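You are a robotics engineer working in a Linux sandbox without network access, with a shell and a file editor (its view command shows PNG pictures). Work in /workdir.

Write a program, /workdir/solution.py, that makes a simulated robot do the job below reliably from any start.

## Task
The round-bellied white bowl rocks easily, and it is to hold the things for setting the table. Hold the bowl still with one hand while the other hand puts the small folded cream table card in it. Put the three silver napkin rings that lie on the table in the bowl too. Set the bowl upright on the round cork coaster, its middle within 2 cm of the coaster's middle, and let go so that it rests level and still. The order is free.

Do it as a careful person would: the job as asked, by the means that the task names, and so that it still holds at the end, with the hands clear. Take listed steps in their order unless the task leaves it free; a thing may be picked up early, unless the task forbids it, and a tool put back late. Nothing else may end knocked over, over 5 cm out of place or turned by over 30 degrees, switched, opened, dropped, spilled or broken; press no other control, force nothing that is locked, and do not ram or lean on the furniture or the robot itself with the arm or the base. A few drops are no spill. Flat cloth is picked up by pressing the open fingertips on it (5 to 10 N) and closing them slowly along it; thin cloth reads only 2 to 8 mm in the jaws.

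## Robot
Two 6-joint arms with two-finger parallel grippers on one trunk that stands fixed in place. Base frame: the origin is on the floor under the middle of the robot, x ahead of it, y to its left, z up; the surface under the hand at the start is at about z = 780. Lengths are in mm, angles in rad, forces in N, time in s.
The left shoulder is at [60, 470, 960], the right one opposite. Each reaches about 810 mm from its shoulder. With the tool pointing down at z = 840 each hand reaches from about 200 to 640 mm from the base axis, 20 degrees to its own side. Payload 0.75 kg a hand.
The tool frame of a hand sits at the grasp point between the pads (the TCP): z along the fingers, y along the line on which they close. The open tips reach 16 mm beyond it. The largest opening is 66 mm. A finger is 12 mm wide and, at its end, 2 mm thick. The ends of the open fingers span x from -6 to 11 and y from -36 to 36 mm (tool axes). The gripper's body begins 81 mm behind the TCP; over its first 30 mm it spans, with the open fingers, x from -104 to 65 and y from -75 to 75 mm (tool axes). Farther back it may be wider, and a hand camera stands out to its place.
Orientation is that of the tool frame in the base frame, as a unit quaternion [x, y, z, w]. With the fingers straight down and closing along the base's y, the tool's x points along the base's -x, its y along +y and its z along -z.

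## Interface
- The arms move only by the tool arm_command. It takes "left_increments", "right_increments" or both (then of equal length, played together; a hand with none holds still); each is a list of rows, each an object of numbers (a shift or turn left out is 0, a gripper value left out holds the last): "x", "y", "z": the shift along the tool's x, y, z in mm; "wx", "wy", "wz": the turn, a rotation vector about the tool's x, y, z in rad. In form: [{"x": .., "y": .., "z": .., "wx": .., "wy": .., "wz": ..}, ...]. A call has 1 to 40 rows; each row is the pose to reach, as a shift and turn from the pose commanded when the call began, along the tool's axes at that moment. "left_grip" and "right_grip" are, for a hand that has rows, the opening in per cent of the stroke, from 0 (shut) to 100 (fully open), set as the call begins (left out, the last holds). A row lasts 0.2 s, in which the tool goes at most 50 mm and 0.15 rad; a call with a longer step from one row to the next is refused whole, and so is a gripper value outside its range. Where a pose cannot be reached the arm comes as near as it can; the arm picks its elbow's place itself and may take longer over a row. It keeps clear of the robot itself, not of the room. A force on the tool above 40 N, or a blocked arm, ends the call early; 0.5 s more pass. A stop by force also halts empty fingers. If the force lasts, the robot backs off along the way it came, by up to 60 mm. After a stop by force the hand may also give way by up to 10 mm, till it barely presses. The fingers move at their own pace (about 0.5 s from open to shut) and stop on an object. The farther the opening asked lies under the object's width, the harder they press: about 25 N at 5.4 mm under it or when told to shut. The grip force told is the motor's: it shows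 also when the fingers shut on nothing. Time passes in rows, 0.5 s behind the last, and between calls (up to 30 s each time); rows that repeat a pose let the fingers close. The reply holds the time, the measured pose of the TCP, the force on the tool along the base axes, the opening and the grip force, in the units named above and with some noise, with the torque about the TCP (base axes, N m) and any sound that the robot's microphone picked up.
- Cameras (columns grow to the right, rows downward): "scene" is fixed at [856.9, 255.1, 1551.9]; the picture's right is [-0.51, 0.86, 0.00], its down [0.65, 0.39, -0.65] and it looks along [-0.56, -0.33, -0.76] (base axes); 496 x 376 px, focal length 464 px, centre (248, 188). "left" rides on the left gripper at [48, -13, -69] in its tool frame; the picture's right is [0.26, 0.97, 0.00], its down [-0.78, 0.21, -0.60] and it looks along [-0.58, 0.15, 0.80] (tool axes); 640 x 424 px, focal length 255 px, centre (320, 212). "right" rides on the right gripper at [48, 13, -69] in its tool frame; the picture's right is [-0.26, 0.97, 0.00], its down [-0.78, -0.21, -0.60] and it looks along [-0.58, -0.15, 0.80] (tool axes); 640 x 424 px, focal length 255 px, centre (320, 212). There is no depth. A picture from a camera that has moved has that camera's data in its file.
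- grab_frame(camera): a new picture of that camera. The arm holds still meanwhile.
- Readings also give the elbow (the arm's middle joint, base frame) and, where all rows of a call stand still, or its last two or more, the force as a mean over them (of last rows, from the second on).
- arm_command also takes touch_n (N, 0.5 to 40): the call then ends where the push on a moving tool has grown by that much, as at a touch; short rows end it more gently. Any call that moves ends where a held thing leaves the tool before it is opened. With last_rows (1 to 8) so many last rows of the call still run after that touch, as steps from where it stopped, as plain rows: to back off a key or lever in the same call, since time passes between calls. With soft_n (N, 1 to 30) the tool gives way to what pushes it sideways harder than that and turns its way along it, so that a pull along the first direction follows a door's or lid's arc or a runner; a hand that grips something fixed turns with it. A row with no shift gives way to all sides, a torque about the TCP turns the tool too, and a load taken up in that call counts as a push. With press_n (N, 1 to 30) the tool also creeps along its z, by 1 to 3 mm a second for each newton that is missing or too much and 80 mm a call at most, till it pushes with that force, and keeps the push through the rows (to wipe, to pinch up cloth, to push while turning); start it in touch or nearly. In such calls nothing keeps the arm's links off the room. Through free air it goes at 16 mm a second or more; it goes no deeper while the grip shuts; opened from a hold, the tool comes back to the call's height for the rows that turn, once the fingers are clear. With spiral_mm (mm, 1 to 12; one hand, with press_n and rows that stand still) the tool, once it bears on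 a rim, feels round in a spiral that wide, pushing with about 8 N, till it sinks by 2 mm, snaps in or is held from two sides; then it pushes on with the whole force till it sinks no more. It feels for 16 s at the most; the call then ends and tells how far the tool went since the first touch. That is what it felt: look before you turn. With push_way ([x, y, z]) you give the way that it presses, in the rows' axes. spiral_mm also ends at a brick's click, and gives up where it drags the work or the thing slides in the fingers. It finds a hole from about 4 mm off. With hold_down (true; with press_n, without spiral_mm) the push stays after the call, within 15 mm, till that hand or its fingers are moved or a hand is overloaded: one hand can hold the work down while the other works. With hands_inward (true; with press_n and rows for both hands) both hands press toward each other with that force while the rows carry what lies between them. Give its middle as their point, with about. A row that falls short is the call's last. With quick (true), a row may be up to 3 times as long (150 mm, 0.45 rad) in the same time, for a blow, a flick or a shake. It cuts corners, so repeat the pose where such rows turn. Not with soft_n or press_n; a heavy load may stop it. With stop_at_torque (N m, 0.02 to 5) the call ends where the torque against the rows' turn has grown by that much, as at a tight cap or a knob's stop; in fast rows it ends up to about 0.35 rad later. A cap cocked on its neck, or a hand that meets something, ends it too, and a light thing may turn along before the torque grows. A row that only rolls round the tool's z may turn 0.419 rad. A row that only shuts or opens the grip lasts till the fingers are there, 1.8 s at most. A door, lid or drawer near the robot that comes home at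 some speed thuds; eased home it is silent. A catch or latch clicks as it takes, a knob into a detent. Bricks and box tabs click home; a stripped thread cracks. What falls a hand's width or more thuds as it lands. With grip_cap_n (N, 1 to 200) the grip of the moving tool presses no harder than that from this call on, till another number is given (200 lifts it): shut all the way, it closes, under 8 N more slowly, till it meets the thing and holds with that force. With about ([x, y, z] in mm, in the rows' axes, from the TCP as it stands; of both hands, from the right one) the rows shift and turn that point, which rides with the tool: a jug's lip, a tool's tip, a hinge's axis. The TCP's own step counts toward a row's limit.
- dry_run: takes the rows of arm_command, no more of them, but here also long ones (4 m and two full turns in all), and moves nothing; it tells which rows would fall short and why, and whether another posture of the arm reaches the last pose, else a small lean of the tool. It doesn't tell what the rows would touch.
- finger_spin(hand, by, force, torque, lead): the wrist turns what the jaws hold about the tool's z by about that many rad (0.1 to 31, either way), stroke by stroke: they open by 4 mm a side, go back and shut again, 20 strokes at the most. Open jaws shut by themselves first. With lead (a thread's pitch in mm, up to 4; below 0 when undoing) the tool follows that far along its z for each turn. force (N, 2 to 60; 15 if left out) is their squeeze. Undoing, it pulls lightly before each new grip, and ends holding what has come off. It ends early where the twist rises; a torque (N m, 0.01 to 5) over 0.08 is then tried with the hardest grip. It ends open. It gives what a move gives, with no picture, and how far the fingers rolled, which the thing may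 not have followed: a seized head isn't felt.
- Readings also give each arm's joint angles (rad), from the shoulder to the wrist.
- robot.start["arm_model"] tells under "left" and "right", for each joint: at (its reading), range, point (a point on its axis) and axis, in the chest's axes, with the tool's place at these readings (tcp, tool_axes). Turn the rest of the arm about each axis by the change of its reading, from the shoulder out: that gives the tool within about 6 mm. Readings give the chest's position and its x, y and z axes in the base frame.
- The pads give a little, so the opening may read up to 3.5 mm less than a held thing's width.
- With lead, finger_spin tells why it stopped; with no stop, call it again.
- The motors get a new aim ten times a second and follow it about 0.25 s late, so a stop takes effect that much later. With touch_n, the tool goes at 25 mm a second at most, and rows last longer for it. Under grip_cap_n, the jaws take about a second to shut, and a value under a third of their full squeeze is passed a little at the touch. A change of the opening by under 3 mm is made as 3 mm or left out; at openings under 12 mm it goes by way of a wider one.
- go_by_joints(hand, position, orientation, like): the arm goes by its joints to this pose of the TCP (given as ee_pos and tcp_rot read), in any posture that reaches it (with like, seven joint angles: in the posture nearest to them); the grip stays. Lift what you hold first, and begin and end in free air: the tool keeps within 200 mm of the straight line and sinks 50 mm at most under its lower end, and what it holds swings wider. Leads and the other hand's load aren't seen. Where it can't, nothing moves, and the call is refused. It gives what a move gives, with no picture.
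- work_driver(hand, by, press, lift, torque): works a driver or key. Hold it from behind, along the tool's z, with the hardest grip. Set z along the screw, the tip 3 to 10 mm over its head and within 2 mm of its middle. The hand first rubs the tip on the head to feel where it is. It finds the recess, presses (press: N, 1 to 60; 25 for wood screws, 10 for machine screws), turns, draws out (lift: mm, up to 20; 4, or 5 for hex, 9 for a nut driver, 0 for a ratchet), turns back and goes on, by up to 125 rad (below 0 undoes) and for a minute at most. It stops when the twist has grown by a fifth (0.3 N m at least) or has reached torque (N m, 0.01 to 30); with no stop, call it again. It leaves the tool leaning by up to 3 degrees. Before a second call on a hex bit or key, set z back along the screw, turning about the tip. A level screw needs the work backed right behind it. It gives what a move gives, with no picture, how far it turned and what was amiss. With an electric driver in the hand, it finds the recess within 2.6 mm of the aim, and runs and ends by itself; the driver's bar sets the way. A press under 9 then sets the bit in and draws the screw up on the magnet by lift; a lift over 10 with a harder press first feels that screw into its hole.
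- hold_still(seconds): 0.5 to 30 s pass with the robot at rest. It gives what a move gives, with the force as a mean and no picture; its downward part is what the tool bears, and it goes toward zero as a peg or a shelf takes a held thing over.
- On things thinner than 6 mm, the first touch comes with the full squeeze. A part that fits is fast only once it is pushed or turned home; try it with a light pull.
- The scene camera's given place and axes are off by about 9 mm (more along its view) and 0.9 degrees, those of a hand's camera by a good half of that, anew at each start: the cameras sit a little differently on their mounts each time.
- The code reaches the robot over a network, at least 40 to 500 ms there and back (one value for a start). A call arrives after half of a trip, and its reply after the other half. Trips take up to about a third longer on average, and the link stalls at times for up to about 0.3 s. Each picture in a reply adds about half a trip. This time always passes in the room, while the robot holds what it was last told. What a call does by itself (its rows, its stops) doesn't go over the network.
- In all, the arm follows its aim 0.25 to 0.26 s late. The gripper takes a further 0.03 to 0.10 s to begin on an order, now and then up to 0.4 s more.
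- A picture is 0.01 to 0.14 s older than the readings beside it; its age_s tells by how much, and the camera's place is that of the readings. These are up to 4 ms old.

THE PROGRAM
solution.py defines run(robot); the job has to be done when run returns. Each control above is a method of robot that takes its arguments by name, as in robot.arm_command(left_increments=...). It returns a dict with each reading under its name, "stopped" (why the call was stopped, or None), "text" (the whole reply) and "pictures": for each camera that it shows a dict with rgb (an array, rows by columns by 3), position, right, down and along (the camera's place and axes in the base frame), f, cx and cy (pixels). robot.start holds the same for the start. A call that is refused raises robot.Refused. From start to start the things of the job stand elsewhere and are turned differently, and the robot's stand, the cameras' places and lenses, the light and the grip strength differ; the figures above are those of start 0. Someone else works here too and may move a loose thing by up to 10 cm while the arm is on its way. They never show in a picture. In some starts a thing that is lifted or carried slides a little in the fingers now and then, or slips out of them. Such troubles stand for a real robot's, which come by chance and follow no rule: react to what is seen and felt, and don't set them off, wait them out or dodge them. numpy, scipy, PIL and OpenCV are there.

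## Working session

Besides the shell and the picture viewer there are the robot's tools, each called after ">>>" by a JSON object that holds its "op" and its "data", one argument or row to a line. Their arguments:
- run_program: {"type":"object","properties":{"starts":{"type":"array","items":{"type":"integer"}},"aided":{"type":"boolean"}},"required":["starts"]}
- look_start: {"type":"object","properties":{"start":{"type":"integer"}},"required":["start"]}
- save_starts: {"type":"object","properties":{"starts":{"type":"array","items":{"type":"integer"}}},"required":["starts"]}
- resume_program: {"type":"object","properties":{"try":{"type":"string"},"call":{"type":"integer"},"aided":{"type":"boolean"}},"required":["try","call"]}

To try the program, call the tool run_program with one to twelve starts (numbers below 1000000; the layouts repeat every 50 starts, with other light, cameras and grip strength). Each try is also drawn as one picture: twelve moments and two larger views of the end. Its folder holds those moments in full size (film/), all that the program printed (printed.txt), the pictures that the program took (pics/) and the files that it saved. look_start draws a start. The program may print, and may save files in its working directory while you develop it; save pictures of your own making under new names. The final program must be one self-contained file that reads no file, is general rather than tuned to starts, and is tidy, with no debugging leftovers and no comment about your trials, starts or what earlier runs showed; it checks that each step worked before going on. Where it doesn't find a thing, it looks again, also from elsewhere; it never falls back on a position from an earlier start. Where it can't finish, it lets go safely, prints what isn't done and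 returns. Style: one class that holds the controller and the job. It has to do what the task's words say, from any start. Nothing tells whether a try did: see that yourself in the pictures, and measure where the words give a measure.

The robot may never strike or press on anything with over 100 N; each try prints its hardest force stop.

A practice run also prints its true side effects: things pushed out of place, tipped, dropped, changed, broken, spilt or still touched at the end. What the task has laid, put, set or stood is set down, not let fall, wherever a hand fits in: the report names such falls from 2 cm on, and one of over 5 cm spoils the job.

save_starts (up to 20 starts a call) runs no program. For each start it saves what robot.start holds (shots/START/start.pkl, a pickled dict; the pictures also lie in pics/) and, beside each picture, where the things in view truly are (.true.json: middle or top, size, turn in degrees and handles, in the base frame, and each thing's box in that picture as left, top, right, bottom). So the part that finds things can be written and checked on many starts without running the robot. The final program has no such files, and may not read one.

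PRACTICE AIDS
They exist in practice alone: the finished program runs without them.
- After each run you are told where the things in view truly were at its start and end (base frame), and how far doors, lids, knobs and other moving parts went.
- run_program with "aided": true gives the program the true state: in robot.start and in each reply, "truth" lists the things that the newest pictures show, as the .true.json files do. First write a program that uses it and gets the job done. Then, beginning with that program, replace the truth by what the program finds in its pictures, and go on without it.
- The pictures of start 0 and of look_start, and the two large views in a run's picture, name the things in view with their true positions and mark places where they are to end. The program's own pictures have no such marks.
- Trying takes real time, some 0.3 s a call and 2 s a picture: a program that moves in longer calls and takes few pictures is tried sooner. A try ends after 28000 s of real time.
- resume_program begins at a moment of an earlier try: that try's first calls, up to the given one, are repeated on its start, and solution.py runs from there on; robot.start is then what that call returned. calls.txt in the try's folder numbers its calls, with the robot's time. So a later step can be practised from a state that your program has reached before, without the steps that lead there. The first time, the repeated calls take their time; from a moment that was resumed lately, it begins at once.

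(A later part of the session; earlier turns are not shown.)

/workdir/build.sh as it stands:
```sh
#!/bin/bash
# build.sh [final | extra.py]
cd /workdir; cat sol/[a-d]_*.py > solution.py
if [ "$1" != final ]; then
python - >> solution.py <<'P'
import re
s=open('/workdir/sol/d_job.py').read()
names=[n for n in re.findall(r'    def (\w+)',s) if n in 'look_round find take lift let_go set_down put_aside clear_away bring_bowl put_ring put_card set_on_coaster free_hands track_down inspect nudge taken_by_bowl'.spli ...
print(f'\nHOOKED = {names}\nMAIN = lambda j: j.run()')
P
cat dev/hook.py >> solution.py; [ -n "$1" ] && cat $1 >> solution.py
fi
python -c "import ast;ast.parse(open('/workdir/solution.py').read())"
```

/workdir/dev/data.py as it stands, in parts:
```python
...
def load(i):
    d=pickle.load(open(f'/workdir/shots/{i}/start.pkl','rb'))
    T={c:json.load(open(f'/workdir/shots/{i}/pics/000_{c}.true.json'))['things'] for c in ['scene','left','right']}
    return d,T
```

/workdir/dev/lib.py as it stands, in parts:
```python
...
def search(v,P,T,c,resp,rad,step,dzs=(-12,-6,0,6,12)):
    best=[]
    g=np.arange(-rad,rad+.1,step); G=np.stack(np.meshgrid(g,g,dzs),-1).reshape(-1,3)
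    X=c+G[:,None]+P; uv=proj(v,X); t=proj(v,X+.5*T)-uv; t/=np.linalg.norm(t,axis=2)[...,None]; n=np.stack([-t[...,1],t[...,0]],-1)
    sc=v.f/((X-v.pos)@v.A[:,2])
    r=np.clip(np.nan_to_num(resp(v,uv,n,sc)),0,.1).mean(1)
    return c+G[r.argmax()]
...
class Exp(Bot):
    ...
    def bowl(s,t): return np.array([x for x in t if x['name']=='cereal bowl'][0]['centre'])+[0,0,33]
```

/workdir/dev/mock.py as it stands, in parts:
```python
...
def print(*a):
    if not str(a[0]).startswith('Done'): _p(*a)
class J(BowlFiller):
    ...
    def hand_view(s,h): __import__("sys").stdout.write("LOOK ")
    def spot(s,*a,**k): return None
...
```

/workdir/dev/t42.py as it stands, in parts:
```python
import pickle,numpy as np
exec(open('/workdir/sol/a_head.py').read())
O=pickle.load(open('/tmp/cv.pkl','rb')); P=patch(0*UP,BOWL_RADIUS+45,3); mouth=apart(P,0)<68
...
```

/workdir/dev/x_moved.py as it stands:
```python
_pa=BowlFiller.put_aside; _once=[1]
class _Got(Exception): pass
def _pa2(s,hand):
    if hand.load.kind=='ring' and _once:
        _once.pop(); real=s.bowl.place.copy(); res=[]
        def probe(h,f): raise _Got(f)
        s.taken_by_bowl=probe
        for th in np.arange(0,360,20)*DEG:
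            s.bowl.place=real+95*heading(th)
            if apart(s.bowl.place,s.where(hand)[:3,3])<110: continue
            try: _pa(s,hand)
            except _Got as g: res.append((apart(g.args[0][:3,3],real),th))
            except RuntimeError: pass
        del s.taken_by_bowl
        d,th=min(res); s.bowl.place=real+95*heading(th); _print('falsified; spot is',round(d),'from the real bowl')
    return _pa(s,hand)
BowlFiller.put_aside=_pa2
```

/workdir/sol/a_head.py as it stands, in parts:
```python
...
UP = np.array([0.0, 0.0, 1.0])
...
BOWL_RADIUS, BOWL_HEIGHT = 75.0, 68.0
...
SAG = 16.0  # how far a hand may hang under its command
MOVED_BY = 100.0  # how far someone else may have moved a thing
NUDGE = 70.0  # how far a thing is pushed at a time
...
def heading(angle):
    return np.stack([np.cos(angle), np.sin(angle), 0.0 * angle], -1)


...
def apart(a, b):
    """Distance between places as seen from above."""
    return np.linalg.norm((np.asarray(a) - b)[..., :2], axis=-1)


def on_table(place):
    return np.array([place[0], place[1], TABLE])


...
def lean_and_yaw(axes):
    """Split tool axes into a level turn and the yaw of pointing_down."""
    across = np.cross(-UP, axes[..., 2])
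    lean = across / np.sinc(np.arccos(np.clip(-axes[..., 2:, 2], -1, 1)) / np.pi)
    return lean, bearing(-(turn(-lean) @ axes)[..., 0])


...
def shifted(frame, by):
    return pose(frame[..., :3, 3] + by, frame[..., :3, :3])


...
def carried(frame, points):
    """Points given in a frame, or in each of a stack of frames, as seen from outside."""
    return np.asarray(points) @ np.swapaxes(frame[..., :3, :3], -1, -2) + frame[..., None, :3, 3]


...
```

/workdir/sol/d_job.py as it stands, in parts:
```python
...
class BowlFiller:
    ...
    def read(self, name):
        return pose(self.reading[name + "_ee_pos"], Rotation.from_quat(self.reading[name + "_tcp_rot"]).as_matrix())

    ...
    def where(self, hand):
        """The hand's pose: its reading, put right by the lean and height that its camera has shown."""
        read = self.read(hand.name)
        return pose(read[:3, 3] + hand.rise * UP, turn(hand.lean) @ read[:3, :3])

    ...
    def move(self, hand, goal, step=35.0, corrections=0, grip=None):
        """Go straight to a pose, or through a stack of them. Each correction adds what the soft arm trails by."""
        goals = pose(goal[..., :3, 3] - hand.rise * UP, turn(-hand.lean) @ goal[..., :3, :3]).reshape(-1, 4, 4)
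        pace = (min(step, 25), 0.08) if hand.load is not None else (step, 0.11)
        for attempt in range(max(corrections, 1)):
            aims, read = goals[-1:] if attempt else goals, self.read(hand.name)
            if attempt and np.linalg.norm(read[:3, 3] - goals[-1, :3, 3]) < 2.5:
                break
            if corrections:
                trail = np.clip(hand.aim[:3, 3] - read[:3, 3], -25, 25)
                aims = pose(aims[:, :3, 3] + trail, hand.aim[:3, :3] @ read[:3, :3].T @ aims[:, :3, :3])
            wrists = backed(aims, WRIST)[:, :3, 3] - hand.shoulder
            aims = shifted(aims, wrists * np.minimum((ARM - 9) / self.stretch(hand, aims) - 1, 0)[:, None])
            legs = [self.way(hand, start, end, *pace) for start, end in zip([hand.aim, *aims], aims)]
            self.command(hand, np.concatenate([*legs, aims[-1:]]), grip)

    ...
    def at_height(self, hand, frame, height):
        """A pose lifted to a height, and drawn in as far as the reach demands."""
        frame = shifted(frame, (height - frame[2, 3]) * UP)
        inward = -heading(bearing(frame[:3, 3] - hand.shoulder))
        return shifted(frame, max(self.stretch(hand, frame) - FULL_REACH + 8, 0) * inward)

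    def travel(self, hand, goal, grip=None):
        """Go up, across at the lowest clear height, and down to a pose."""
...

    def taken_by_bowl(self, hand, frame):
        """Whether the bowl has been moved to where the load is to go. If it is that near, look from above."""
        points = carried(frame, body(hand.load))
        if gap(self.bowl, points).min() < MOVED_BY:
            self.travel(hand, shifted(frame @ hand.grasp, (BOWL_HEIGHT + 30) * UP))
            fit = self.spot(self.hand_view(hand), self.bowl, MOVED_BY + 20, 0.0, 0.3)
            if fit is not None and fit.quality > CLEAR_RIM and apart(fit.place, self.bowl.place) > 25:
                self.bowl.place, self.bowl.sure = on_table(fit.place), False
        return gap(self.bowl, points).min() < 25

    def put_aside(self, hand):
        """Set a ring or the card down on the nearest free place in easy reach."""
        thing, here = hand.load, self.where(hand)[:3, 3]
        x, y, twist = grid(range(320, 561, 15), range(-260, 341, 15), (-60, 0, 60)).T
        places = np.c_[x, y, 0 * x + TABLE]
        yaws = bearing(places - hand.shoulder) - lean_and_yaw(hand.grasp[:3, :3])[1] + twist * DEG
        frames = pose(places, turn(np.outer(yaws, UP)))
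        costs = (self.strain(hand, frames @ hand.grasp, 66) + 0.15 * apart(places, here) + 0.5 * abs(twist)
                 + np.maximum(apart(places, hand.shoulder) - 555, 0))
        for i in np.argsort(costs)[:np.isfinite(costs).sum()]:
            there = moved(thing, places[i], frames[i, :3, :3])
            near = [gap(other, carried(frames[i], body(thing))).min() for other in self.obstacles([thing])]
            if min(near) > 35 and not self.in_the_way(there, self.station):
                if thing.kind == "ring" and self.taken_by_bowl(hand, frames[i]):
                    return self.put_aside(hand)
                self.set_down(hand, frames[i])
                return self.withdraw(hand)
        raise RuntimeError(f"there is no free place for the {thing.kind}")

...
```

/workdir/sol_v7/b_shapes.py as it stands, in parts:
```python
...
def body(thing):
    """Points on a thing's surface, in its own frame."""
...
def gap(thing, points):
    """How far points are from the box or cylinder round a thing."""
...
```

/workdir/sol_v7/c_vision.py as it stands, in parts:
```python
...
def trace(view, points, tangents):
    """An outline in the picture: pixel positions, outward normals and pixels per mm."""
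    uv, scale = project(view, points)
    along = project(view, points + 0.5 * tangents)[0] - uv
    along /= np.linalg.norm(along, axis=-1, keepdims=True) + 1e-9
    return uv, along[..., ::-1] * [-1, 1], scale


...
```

>>> {"op": "run_program", "data": {
  "starts": [208,203,215,229],
  "aided": true
}}

```text
start 208: the program ran to its end; ended at 370 s after 236 calls; force stops 1, the hardest at 40 N; side effects: none; picture: runs/064_start208/film.png
truly, at the start (base frame, mm): cereal bowl middle [468.0, -156.0, 814.0], turned 0.0 degrees; table card middle [394.0, 46.0, 808.0], turned -13.0 degrees; bowl top [468.0, -156.0, 788.0], turned 0.0 degrees; napkin ring middle [505.0, -24.0, 794.0], turned -78.0 degrees; napkin ring middle [366.0, 216.0, 794.0], turned -55.0 degrees; napkin ring middle [604.0, 131.0, 794.0], turned 147.0 degrees; coaster top [373.0, -335.0, 786.0], turned 55.0 degrees; coaster middle [373.0, -335.0, 783.0], turned 55.0 degrees
truly, at the end (base frame, mm): cereal bowl middle [377.0, -330.0, 820.0], turned 15.0 degrees; table card middle [366.0, -334.0, 845.0], turned -73.0 degrees; bowl top [377.0, -330.0, 794.0], turned 15.0 degrees; napkin ring middle [406.0, -350.0, 828.0], turned -48.0 degrees; napkin ring middle [366.0, -331.0, 808.0], turned 6.0 degrees; napkin ring middle [398.0, -301.0, 830.0], turned 56.0 degrees; coaster top [373.0, -335.0, 786.0], turned 55.0 degrees; coaster middle [373.0, -335.0, 783.0], turned 55.0 degrees
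falsified; spot is 71 from the real bowl
c44 Mishap: the right hand stopped: stopped in row 5 (right hand): the force on the tool passed its limit at 40 N (the readings are from after the stop); the commanded pose is now the measured one.
c167 Mishap: the card slipped out of the left hand.

start 203: the program ran to its end; ended at 319 s after 197 calls; force stops 1, the hardest at 41 N; side effects: none; picture: runs/064_start203/film.png
truly, at the start (base frame, mm): cereal bowl middle [486.0, -186.0, 814.0], turned -152.0 degrees; table card middle [459.0, 96.0, 808.0], turned -175.0 degrees; bowl top [486.0, -186.0, 788.0], turned -152.0 degrees; napkin ring middle [468.0, -9.0, 794.0], turned -174.0 degrees; napkin ring middle [414.0, 189.0, 794.0], turned -52.0 degrees; napkin ring middle [556.0, 191.0, 794.0], turned -167.0 degrees; coaster top [481.0, -371.0, 786.0], turned 84.0 degrees; dark carved bookend middle [739.0, 74.0, 878.0], turned -180.0 degrees; coaster middle [481.0, -371.0, 783.0], turned 84.0 degrees
truly, at the end (base frame, mm): cereal bowl middle [479.0, -369.0, 820.0], turned -160.0 degrees; table card middle [465.0, -371.0, 846.0], turned 97.0 degrees; bowl top [479.0, -369.0, 794.0], turned -160.0 degrees; napkin ring middle [505.0, -394.0, 829.0], turned -112.0 degrees; napkin ring middle [467.0, -370.0, 808.0], turned -7.0 degrees; napkin ring middle [502.0, -342.0, 826.0], turned 90.0 degrees; coaster top [481.0, -370.0, 786.0], turned 84.0 degrees; coaster middle [481.0, -370.0, 783.0], turned 84.0 degrees; medium white pumpkin middle [645.0, 365.0, 833.0], turned -172.0 degrees
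falsified; spot is 79 from the real bowl
c30 Mishap: the right hand stopped: stopped in row 5 (right hand): the force on the tool passed its limit at 41 N (the readings are from after the stop); the commanded pose is now the measured one.
c61 Mishap: the bowl is not where it was.

start 215: the program ran to its end; ended at 259 s after 171 calls; force stops 0; side effects: none; picture: runs/064_start215/film.png
truly, at the start (base frame, mm): cereal bowl middle [460.0, -270.0, 814.0], turned -98.0 degrees; table card middle [286.0, 40.0, 808.0], turned -158.0 degrees; bowl top [460.0, -270.0, 788.0], turned -98.0 degrees; napkin ring middle [514.0, -113.0, 794.0], turned 106.0 degrees; napkin ring middle [271.0, 195.0, 794.0], turned 81.0 degrees; napkin ring middle [455.0, 131.0, 794.0], turned -42.0 degrees; coaster top [367.0, -443.0, 786.0], turned 68.0 degrees; dark carved bookend middle [739.0, 74.0, 878.0], turned -180.0 degrees; coaster middle [367.0, -443.0, 783.0], turned 68.0 degrees; short tan coverless book middle [742.0, -66.0, 853.0], turned 0.0 degrees
truly, at the end (base frame, mm): cereal bowl middle [368.0, -446.0, 820.0], turned -121.0 degrees; table card middle [355.0, -448.0, 845.0], turned -80.0 degrees; bowl top [368.0, -446.0, 794.0], turned -121.0 degrees; napkin ring middle [356.0, -446.0, 808.0], turned 80.0 degrees; napkin ring middle [382.0, -422.0, 821.0], turned 105.0 degrees; napkin ring middle [395.0, -468.0, 826.0], turned -42.0 degrees
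falsified; spot is 67 from the real bowl

start 229: the program ran to its end; ended at 303 s after 187 calls; force stops 0; side effects: none; picture: runs/064_start229/film.png
truly, at the start (base frame, mm): cereal bowl middle [512.0, -164.0, 814.0], turned -40.0 degrees; table card middle [330.0, -54.0, 808.0], turned 76.0 degrees; bowl top [512.0, -164.0, 788.0], turned -40.0 degrees; napkin ring middle [432.0, 2.0, 794.0], turned -170.0 degrees; napkin ring middle [351.0, 144.0, 794.0], turned 14.0 degrees; napkin ring middle [448.0, 237.0, 794.0], turned -101.0 degrees; coaster top [384.0, -424.0, 786.0], turned -19.0 degrees; coaster middle [384.0, -424.0, 783.0], turned -19.0 degrees; dark carved bookend middle [739.0, 74.0, 878.0], turned -180.0 degrees; medium white pumpkin middle [645.0, 365.0, 833.0], turned -172.0 degrees
truly, at the end (base frame, mm): cereal bowl middle [384.0, -426.0, 820.0], turned -49.0 degrees; table card middle [371.0, -427.0, 845.0], turned 93.0 degrees; napkin ring middle [372.0, -427.0, 808.0], turned -93.0 degrees; napkin ring middle [405.0, -398.0, 829.0], turned -64.0 degrees; napkin ring middle [412.0, -447.0, 827.0], turned -109.0 degrees; coaster middle [384.0, -424.0, 783.0], turned -19.0 degrees
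falsified; spot is 43 from the real bowl
c48 Mishap: the bowl is not where it was.
```

```bash
cd /workdir && for d in runs/064_*; do echo "== ${d##*start}"; grep -v "cmd " $d/trace.txt | grep -A2 "taken_by" | cut -c1-120; done
```

```text
== 203
  41.0 c 23 taken_by_bowl right
  49.1 c 27     seek #8 bowl 120.0 q0.67 s0.17 [ 482. -187.  780.] d [ 69. -62.   0.] tilt [0. 0.] 1.3s
  49.1 c 27 set_down right
--
  88.6 c 50 taken_by_bowl left
  88.6 c 50 set_down left
  97.3 c 55 let_go left
== 208
  60.5 c 38 taken_by_bowl right
  66.0 c 41     seek #11 bowl 120.0 q0.54 s0.54 [ 454. -234.  781.] d [-108.  -77.    1.] tilt [-1.  0.] 0.8s
  66.0 c 41 set_down right
--
  97.9 c 62 taken_by_bowl right
 100.7 c 64     seek #15 bowl 120.0 q0.65 s0.57 [ 445. -224.  781.] d [-117.  -67.    1.] tilt [-0.  0.] 0.6s
 100.7 c 64 put_aside right
 100.7 c 64 taken_by_bowl right
 106.0 c 68     seek bowl 120.0 none
 106.0 c 68 set_down right
== 215
  32.8 c 21 taken_by_bowl right
  38.4 c 24     seek #8 bowl 120.0 q0.95 s0.53 [ 463. -263.  782.] d [-84. -27.   2.] tilt [-0.  2.] 0.8s
  38.4 c 24 put_aside right
  38.4 c 24 taken_by_bowl right
  43.0 c 28     seek #9 bowl 120.0 q1.00 s0.42 [ 464. -260.  783.] d [1. 4. 3.] tilt [-1.  2.] 0.6s
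  43.0 c 28 set_down right
== 229
  62.1 c 37 taken_by_bowl right
  67.7 c 39     seek #10 bowl 120.0 q0.89 s0.22 [ 482. -247.  786.] d [ 43. -22.   6.] tilt [-0.  1.] 1.4s
  67.7 c 39 set_down right
--
 105.1 c 61 taken_by_bowl right
 113.2 c 64     seek #15 bowl 120.0 q1.00 s0.29 [ 493. -259.  780.] d [ 6. -3. -0.] tilt [1. 0.] 0.9s
 113.2 c 64 set_down right
```

```bash
cd /workdir && python - <<'P'
p='sol/d_job.py'
s=open(p).read()
a=s.index("    def taken_by_bowl"); b=s.index("    def put_aside")
new='''    def taken_by_bowl(self, hand, frame):
        """Whether the bowl has been moved to where the load is to go. If it is that near, look from above."""
        points, goal = carried(frame, body(hand.load)), frame @ hand.grasp
        if gap(self.bowl, points).min() < MOVED_BY:
            look = shifted(goal, (BOWL_HEIGHT + 40) * UP - 60 * heading(lean_and_yaw(goal[:3, :3])[1]))
            self.move(hand, self.at_height(hand, self.where(hand), look[2, 3]))
            self.travel(hand, look)
            fit = self.spot(self.hand_view(hand), self.bowl, MOVED_BY + 20, 0.0, 0.15)
            if fit is not None and apart(fit.place, self.bowl.place) > 25:
                self.bowl.place, self.bowl.sure = on_table(fit.place), False
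        return gap(self.bowl, points).min() < 25

'''
s=s[:a]+new+s[b:]; open(p,'w').write(s)
P
awk 'length>120' sol/*.py; ./build.sh final; timeout 400 python dev/mock.py "[3,13,15,29,33,37]" 2>&1 | cut -c1-110; ./build.sh dev/x_moved.py
```

```text
LOOK 3 [360. -20.] rR14> bR1 rR0 rL1 rL5 bR4 cL35 | 90 25 clear_aw 586 0.47 put_asid
LOOK 13 [360. -20.] rL2> bR1 rL0 rL1 rL9 bR4 cL19 | 91 17 put_card 585 0.55 put_card
LOOK 15 [360. -20.] rR7> cL8> bR0 rR0 rL0 rL16 bR4 cL0 | 102 18 put_asid 585 0.38 put_asid
LOOK 29 [360. -20.] cL3> rR11> bR3 rR0 rL0 rL5 bR4 cL0 | 103 26 put_ring 585 0.41 put_ring
33 [360. -20.] cL0> rR11> bR4 rR0 rL0 rL10 bR4 cL0 | 100 26 put_ring 585 0.39 put_asid
37 [360. -20.] rL0> cL21> bR1 rL1 rL4 rL5 bR4 cL0 | 101 15 clear_aw 586 0.33 put_asid
```

>>> {"op": "run_program", "data": {
  "starts": [208,203,213,229],
  "aided": true
}}

```text
start 208: the program ran to its end; ended at 333 s after 216 calls; force stops 1, the hardest at 40 N; side effects: none; picture: runs/065_start208/film.png
truly, at the start (base frame, mm): cereal bowl middle [468.0, -156.0, 814.0], turned 0.0 degrees; table card middle [394.0, 46.0, 808.0], turned -13.0 degrees; bowl top [468.0, -156.0, 788.0], turned 0.0 degrees; napkin ring middle [505.0, -24.0, 794.0], turned -78.0 degrees; napkin ring middle [366.0, 216.0, 794.0], turned -55.0 degrees; napkin ring middle [604.0, 131.0, 794.0], turned 147.0 degrees; coaster top [373.0, -335.0, 786.0], turned 55.0 degrees; coaster middle [373.0, -335.0, 783.0], turned 55.0 degrees
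truly, at the end (base frame, mm): cereal bowl middle [377.0, -331.0, 820.0], turned -5.0 degrees; table card middle [366.0, -335.0, 845.0], turned -68.0 degrees; bowl top [377.0, -331.0, 794.0], turned -5.0 degrees; napkin ring middle [365.0, -333.0, 808.0], turned -142.0 degrees; napkin ring middle [409.0, -345.0, 826.0], turned -57.0 degrees; napkin ring middle [392.0, -299.0, 831.0], turned 47.0 degrees; coaster top [373.0, -335.0, 786.0], turned 55.0 degrees; coaster middle [373.0, -335.0, 783.0], turned 55.0 degrees
c35 Mishap: the ring is not where it was.
falsified; spot is 46 from the real bowl
c57 Mishap: the right hand stopped: stopped in row 4 (right hand): the force on the tool passed its limit at 40 N (the readings are from after the stop); the commanded pose is now the measured one.
c77 Mishap: the ring slipped out of the right hand.

start 203: the program ran to its end; ended at 258 s after 162 calls; force stops 0; side effects: none; picture: runs/065_start203/film.png
truly, at the start (base frame, mm): cereal bowl middle [486.0, -186.0, 814.0], turned -152.0 degrees; table card middle [459.0, 96.0, 808.0], turned -175.0 degrees; bowl top [486.0, -186.0, 788.0], turned -152.0 degrees; napkin ring middle [468.0, -9.0, 794.0], turned -174.0 degrees; napkin ring middle [414.0, 189.0, 794.0], turned -52.0 degrees; napkin ring middle [556.0, 191.0, 794.0], turned -167.0 degrees; coaster top [481.0, -371.0, 786.0], turned 84.0 degrees; dark carved bookend middle [739.0, 74.0, 878.0], turned -180.0 degrees; coaster middle [481.0, -371.0, 783.0], turned 84.0 degrees
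truly, at the end (base frame, mm): cereal bowl middle [482.0, -371.0, 820.0], turned -155.0 degrees; table card middle [470.0, -371.0, 845.0], turned 96.0 degrees; bowl top [482.0, -371.0, 794.0], turned -155.0 degrees; napkin ring middle [511.0, -392.0, 828.0], turned -126.0 degrees; napkin ring middle [470.0, -373.0, 808.0], turned -3.0 degrees; napkin ring middle [502.0, -342.0, 827.0], turned 98.0 degrees; coaster top [481.0, -371.0, 786.0], turned 84.0 degrees; coaster middle [481.0, -371.0, 783.0], turned 84.0 degrees; medium white pumpkin middle [645.0, 365.0, 833.0], turned -172.0 degrees
c20 Mishap: the ring is not where it was.

start 213: the program ran to its end; ended at 250 s after 159 calls; force stops 0; side effects: none; picture: runs/065_start213/film.png
truly, at the start (base frame, mm): cereal bowl middle [460.0, -106.0, 814.0], turned 32.0 degrees; table card middle [259.0, 84.0, 808.0], turned 79.0 degrees; bowl top [460.0, -106.0, 788.0], turned 32.0 degrees; napkin ring middle [340.0, 47.0, 794.0], turned 112.0 degrees; napkin ring middle [387.0, 157.0, 794.0], turned -59.0 degrees; napkin ring middle [486.0, 156.0, 794.0], turned -101.0 degrees; coaster top [440.0, -339.0, 786.0], turned 51.0 degrees; coaster middle [440.0, -339.0, 783.0], turned 51.0 degrees; thin coverless book middle [743.0, -139.0, 865.0], turned 0.0 degrees; glue-stained coverless book middle [741.0, -110.0, 860.0], turned 0.0 degrees; brown carved bookend middle [746.0, -273.0, 878.0], turned 0.0 degrees; tall coverless book middle [743.0, -78.0, 864.0], turned 0.0 degrees
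truly, at the end (base frame, mm): cereal bowl middle [439.0, -338.0, 820.0], turned 40.0 degrees; table card middle [431.0, -332.0, 850.0], turned 120.0 degrees; bowl top [439.0, -338.0, 794.0], turned 40.0 degrees; napkin ring middle [445.0, -309.0, 823.0], turned 79.0 degrees; napkin ring middle [427.0, -336.0, 808.0], turned 5.0 degrees; napkin ring middle [470.0, -352.0, 825.0], turned -94.0 degrees; coaster top [440.0, -339.0, 786.0], turned 51.0 degrees; coaster middle [440.0, -339.0, 783.0], turned 51.0 degrees; medium white pumpkin middle [645.0, 415.0, 833.0], turned -172.0 degrees
truly, parts that move: lighter gas slider slides from 0 (shut) to 12 (open) mm: 0 at the start, 0 to 0 on the way, 0 at the end
falsified; spot is 191 from the real bowl
c33 Mishap: the bowl is not where it was.

start 229: the program ran to its end; ended at 461 s after 282 calls; force stops 0; side effects: none; picture: runs/065_start229/film.png
truly, at the start (base frame, mm): cereal bowl middle [512.0, -164.0, 814.0], turned -40.0 degrees; table card middle [330.0, -54.0, 808.0], turned 76.0 degrees; bowl top [512.0, -164.0, 788.0], turned -40.0 degrees; napkin ring middle [432.0, 2.0, 794.0], turned -170.0 degrees; napkin ring middle [351.0, 144.0, 794.0], turned 14.0 degrees; napkin ring middle [448.0, 237.0, 794.0], turned -101.0 degrees; coaster top [384.0, -424.0, 786.0], turned -19.0 degrees; coaster middle [384.0, -424.0, 783.0], turned -19.0 degrees; dark carved bookend middle [739.0, 74.0, 878.0], turned -180.0 degrees; medium white pumpkin middle [645.0, 365.0, 833.0], turned -172.0 degrees
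truly, at the end (base frame, mm): cereal bowl middle [384.0, -425.0, 820.0], turned -29.0 degrees; table card middle [373.0, -428.0, 845.0], turned 97.0 degrees; bowl top [384.0, -425.0, 794.0], turned -29.0 degrees; napkin ring middle [366.0, -426.0, 815.0], turned 136.0 degrees; napkin ring middle [403.0, -401.0, 823.0], turned -40.0 degrees; napkin ring middle [405.0, -451.0, 823.0], turned -108.0 degrees; coaster top [384.0, -424.0, 786.0], turned -19.0 degrees; coaster middle [384.0, -424.0, 783.0], turned -19.0 degrees
falsified; spot is 43 from the real bowl
c102 Mishap: the left hand stopped: out of reach.
c151 Mishap: the card slipped out of the left hand.
c176 Mishap: the card had come to rest on the rim.
```

```bash
cd /workdir && for d in runs/065_*; do echo "== ${d##*start}"; grep -v "cmd " $d/trace.txt | grep -A2 "taken_by" | cut -c1-120; done
```

```text
== 203
== 208
  73.3 c 47 taken_by_bowl right
  81.9 c 50     seek #14 bowl 120.0 q1.02 s0.75 [ 470. -157.  783.] d [92. 32.  3.] tilt [0. 1.] 1.3s
  81.9 c 50 put_aside right
  81.9 c 50 taken_by_bowl right
  86.6 c 53     seek #15 bowl 120.0 q1.02 s0.89 [ 466. -155.  786.] d [-3.  3.  6.] tilt [0. 1.] 0.4s
  86.6 c 53 set_down right
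--
 127.7 c 76 taken_by_bowl right
 130.0 c 77 PRINT Mishap: the ring slipped out of the right hand.
 130.0 c 77 free_hands
--
 147.4 c 89 taken_by_bowl right
 153.0 c 93     seek #22 bowl 120.0 q1.00 s0.81 [ 466. -159.  783.] d [-2. -2.  3.] tilt [1. 1.] 0.6s
 153.0 c 93 set_down right
== 213
  33.2 c 20 taken_by_bowl left
  38.9 c 23     seek bowl 120.0 none
  38.9 c 23 set_down left
== 229
  62.6 c 37 taken_by_bowl right
  69.5 c 40     seek #10 bowl 120.0 q1.02 s0.69 [ 512. -164.  783.] d [73. 61.  3.] tilt [0. 1.] 1.2s
  69.5 c 40 put_aside right
  69.5 c 40 taken_by_bowl right
  74.5 c 43     seek #11 bowl 120.0 q1.00 s1.00 [ 517. -172.  786.] d [ 5. -8.  6.] tilt [0. 1.] 0.5s
  74.5 c 43 set_down right
```

```bash
cd /workdir; awk '$2 ~ /^c/ {n=($2=="c")?$3:substr($2,2); if (n+0>=50 && n+0<=62) print}' runs/065_start208/trace.txt | cut -c1-125; echo; awk '{n=($2=="c")?$3:substr($2,2); if (n+0>=97 && n+0<=104) print}' runs/065_start229/trace.txt | cut -c1-170; echo; grep -h -B3 "passed its limit" runs/064_start20[38]/trace.txt | grep "cmd\|set_down" | cut -c1-100
```

```text
  81.9 c 50     seek #14 bowl 120.0 q1.02 s0.75 [ 470. -157.  783.] d [92. 32.  3.] tilt [0. 1.] 1.3s
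  81.9 c 50 put_aside right
  81.9 c 50 taken_by_bowl right
  81.9 c 51       cmd r 2 [ 453. -161.  908.] o 43.6 F [-9. -7. -6.]
  84.4 c 52       cmd r 8 [ 308. -252.  911.] o 43.6 F [13.  9. -2.]
  86.6 c 53     seek #15 bowl 120.0 q1.02 s0.89 [ 466. -155.  786.] d [-3.  3.  6.] tilt [0. 1.] 0.4s
  86.6 c 53 set_down right
  86.6 c 54       cmd r 5 [ 350. -215.  846.] o 43.6 F [-10.  -8.   3.]
  88.8 c 55       cmd r 4 [ 355. -211.  830.] o 43.6 F [3. 1. 6.]
  90.2 c 56       cmd r 6 [ 356. -210.  819.] o 43.4 F [-2. -2. 27.]
  92.0 c 57       cmd r 4 [ 356. -208.  817.] o 43.7 F [-1.  0. -1.] stopped in row 4 (right hand): the force on the tool pas
  93.4 c 57 PRINT Mishap: the right hand stopped: stopped in row 4 (right hand): the force on the tool passed its limit at 40
  93.4 c 57 free_hands
  93.4 c 57 set_down right
  93.4 c 58       cmd r 5 [ 353. -211.  897.] o 43.7 F [-1.  1. -9.]
  95.0 c 59       cmd r 24 [435. -31. 909.] o 43.4 F [-19. -23.  -5.]
 100.4 c 60       cmd r 4 [436. -29. 848.] o 43.4 F [0. 1. 5.]
 101.8 c 61       cmd r 4 [436. -28. 830.] o 43.4 F [4. 4. 5.]
 103.2 c 62       cmd r 6 [438. -27. 819.] o 43.4 F [10. 11. 18.]

 153.3 c 97       cmd l 13 [378. -42. 880.] o 44.0 F [ 2. -4.  5.]
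 157.0 c 98     seek #27 bowl 20 q0.95 s0.32 [352. -23. 782.] d [4. 1. 2.] tilt [ 0. -0.] 0.0s
 157.0 c 99       cmd l 6 [381. -43. 855.] o 44.0 F [-7. 13.  9.]
 159.2 c100       cmd l 3 [382. -43. 854.] o 43.8 F [-3.  6. 13.]
 160.5 c101   TRUE before ring bowl [359. -21. 814.] tilt 0 ring[  2.  -8. 805.]t7 ring[ 28.  22. 837.]t21
 160.5 c101 let_go left
 160.5 c102       cmd l 5 [381. -43. 854.] o 52.8 F [ 2. -5.  1.] left hand out of reach, approached as far as the arm can: row 1 (row 1: the arm can't take that pose fro
 162.8 c102 PRINT Mishap: the left hand stopped: out of reach.
 162.8 c102 free_hands
 162.8 c103       cmd l 5 [381. -43. 854.] o 52.8 F [ 2. -4.  0.]
 164.5 c104       cmd l 8 [348. -13. 901.] o 52.8 F [  9. -17.  -3.]
 166.8 c104 track_down ring[352. -23.]
 166.8 c104 look_round bowl[352. -23.]

  49.1 c 27 set_down right
  49.1 c 28       cmd r 10 [ 518. -255.  831.] o 44.5 F [3. 2. 7.]
  53.2 c 29       cmd r 5 [ 521. -245.  831.] o 44.5 F [-4.  4. 26.]
  54.9 c 30       cmd r 5 [ 519. -244.  830.] o 44.5 F [5. 4. 1.] stopped in row 5 (right hand): the
  66.0 c 41 set_down right
  66.0 c 42       cmd r 10 [ 413. -197.  829.] o 44.8 F [4. 1. 6.]
  69.5 c 43       cmd r 6 [ 418. -198.  821.] o 44.8 F [-1. -4. 26.]
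  71.2 c 44       cmd r 5 [ 419. -198.  821.] o 44.8 F [-2. -0.  0.] stopped in row 5 (right hand): 
```

```bash
cd /workdir && python - <<'P'
import glob,re,collections
c=collections.Counter(); n=0; ex=[]
for f in glob.glob('runs/04[2379]_*/trace.txt')+glob.glob('runs/06[013]_*/trace.txt'):
    L=open(f).read().split('\n'); ctx=''; n+=1
    for i,l in enumerate(L):
        m=re.search(r'cmd (\w) (\d+) \[(.*?)\] o (\S+) F \[(.*?)\]',l)
        if not m:
            w=re.match(r'\s*\S+ c\s*\d+ (\w+)',l)
            if w: ctx=w.group(1)
            continue
        fz=float(m.group(5).split()[2])
        if fz>20: c[ctx]+=1; ex.append((f[5:17],ctx,m.group(3),fz))
print(n,c)
for e in ex[:8]: print(e)
P
```

```text
59 Counter({'take': 2, 'set_down': 2})
('049_start158', 'take', ' 334. -183.  797.', 26.0)
('049_start158', 'take', ' 342. -190.  797.', 22.0)
('049_start158', 'set_down', ' 406. -390.  836.', 23.0)
('049_start158', 'set_down', ' 406. -391.  834.', 34.0)
```

```bash
cd /workdir && python - <<'P'
p='sol/d_job.py'
s=open(p).read()
old="""            if attempt and np.linalg.norm(read[:3, 3] - goals[-1, :3, 3]) < 2.5:
                break
"""
new="""            resting = self.reading[hand.name + "_contact_force"][2] > RESTING
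            if attempt and (resting or np.linalg.norm(read[:3, 3] - goals[-1, :3, 3]) < 2.5):
                break
"""
assert old in s; s=s.replace(old,new); open(p,'w').write(s)
p='sol/a_head.py'
s=open(p).read()
old="MOVED_BY = 100.0"
s=s.replace(old,"RESTING = 20.0  # an upward force (N) that is more than the joints' friction\n"+old); open(p,'w').write(s)
P
grep -n "_opening" dev/mock.py | cut -c1-200; awk 'length>120' sol/*.py; ./build.sh final; rm -rf sol_v8; cp -r sol sol_v8; md5sum solution.py; python -c "
import pickle,glob; s=pickle.load(open(sorted(glob.glob('shots/*/start.pkl'))[0],'rb')); print(s['left_contact_force'], s['right_contact_force'])"
```

```text
12:        for h,p in s.p.items(): r[h+'_ee_pos']=p[:3,3]; r[h+'_tcp_rot']=Rotation.from_matrix(p[:3,:3]).as_quat(); r[h+'_opening']=s.o[h]
fe6afb05b761c5f3c6557d2fcea2487d  solution.py
[-0.6, 0.2, -0.7] [0.3, 0.8, -0.4]
```

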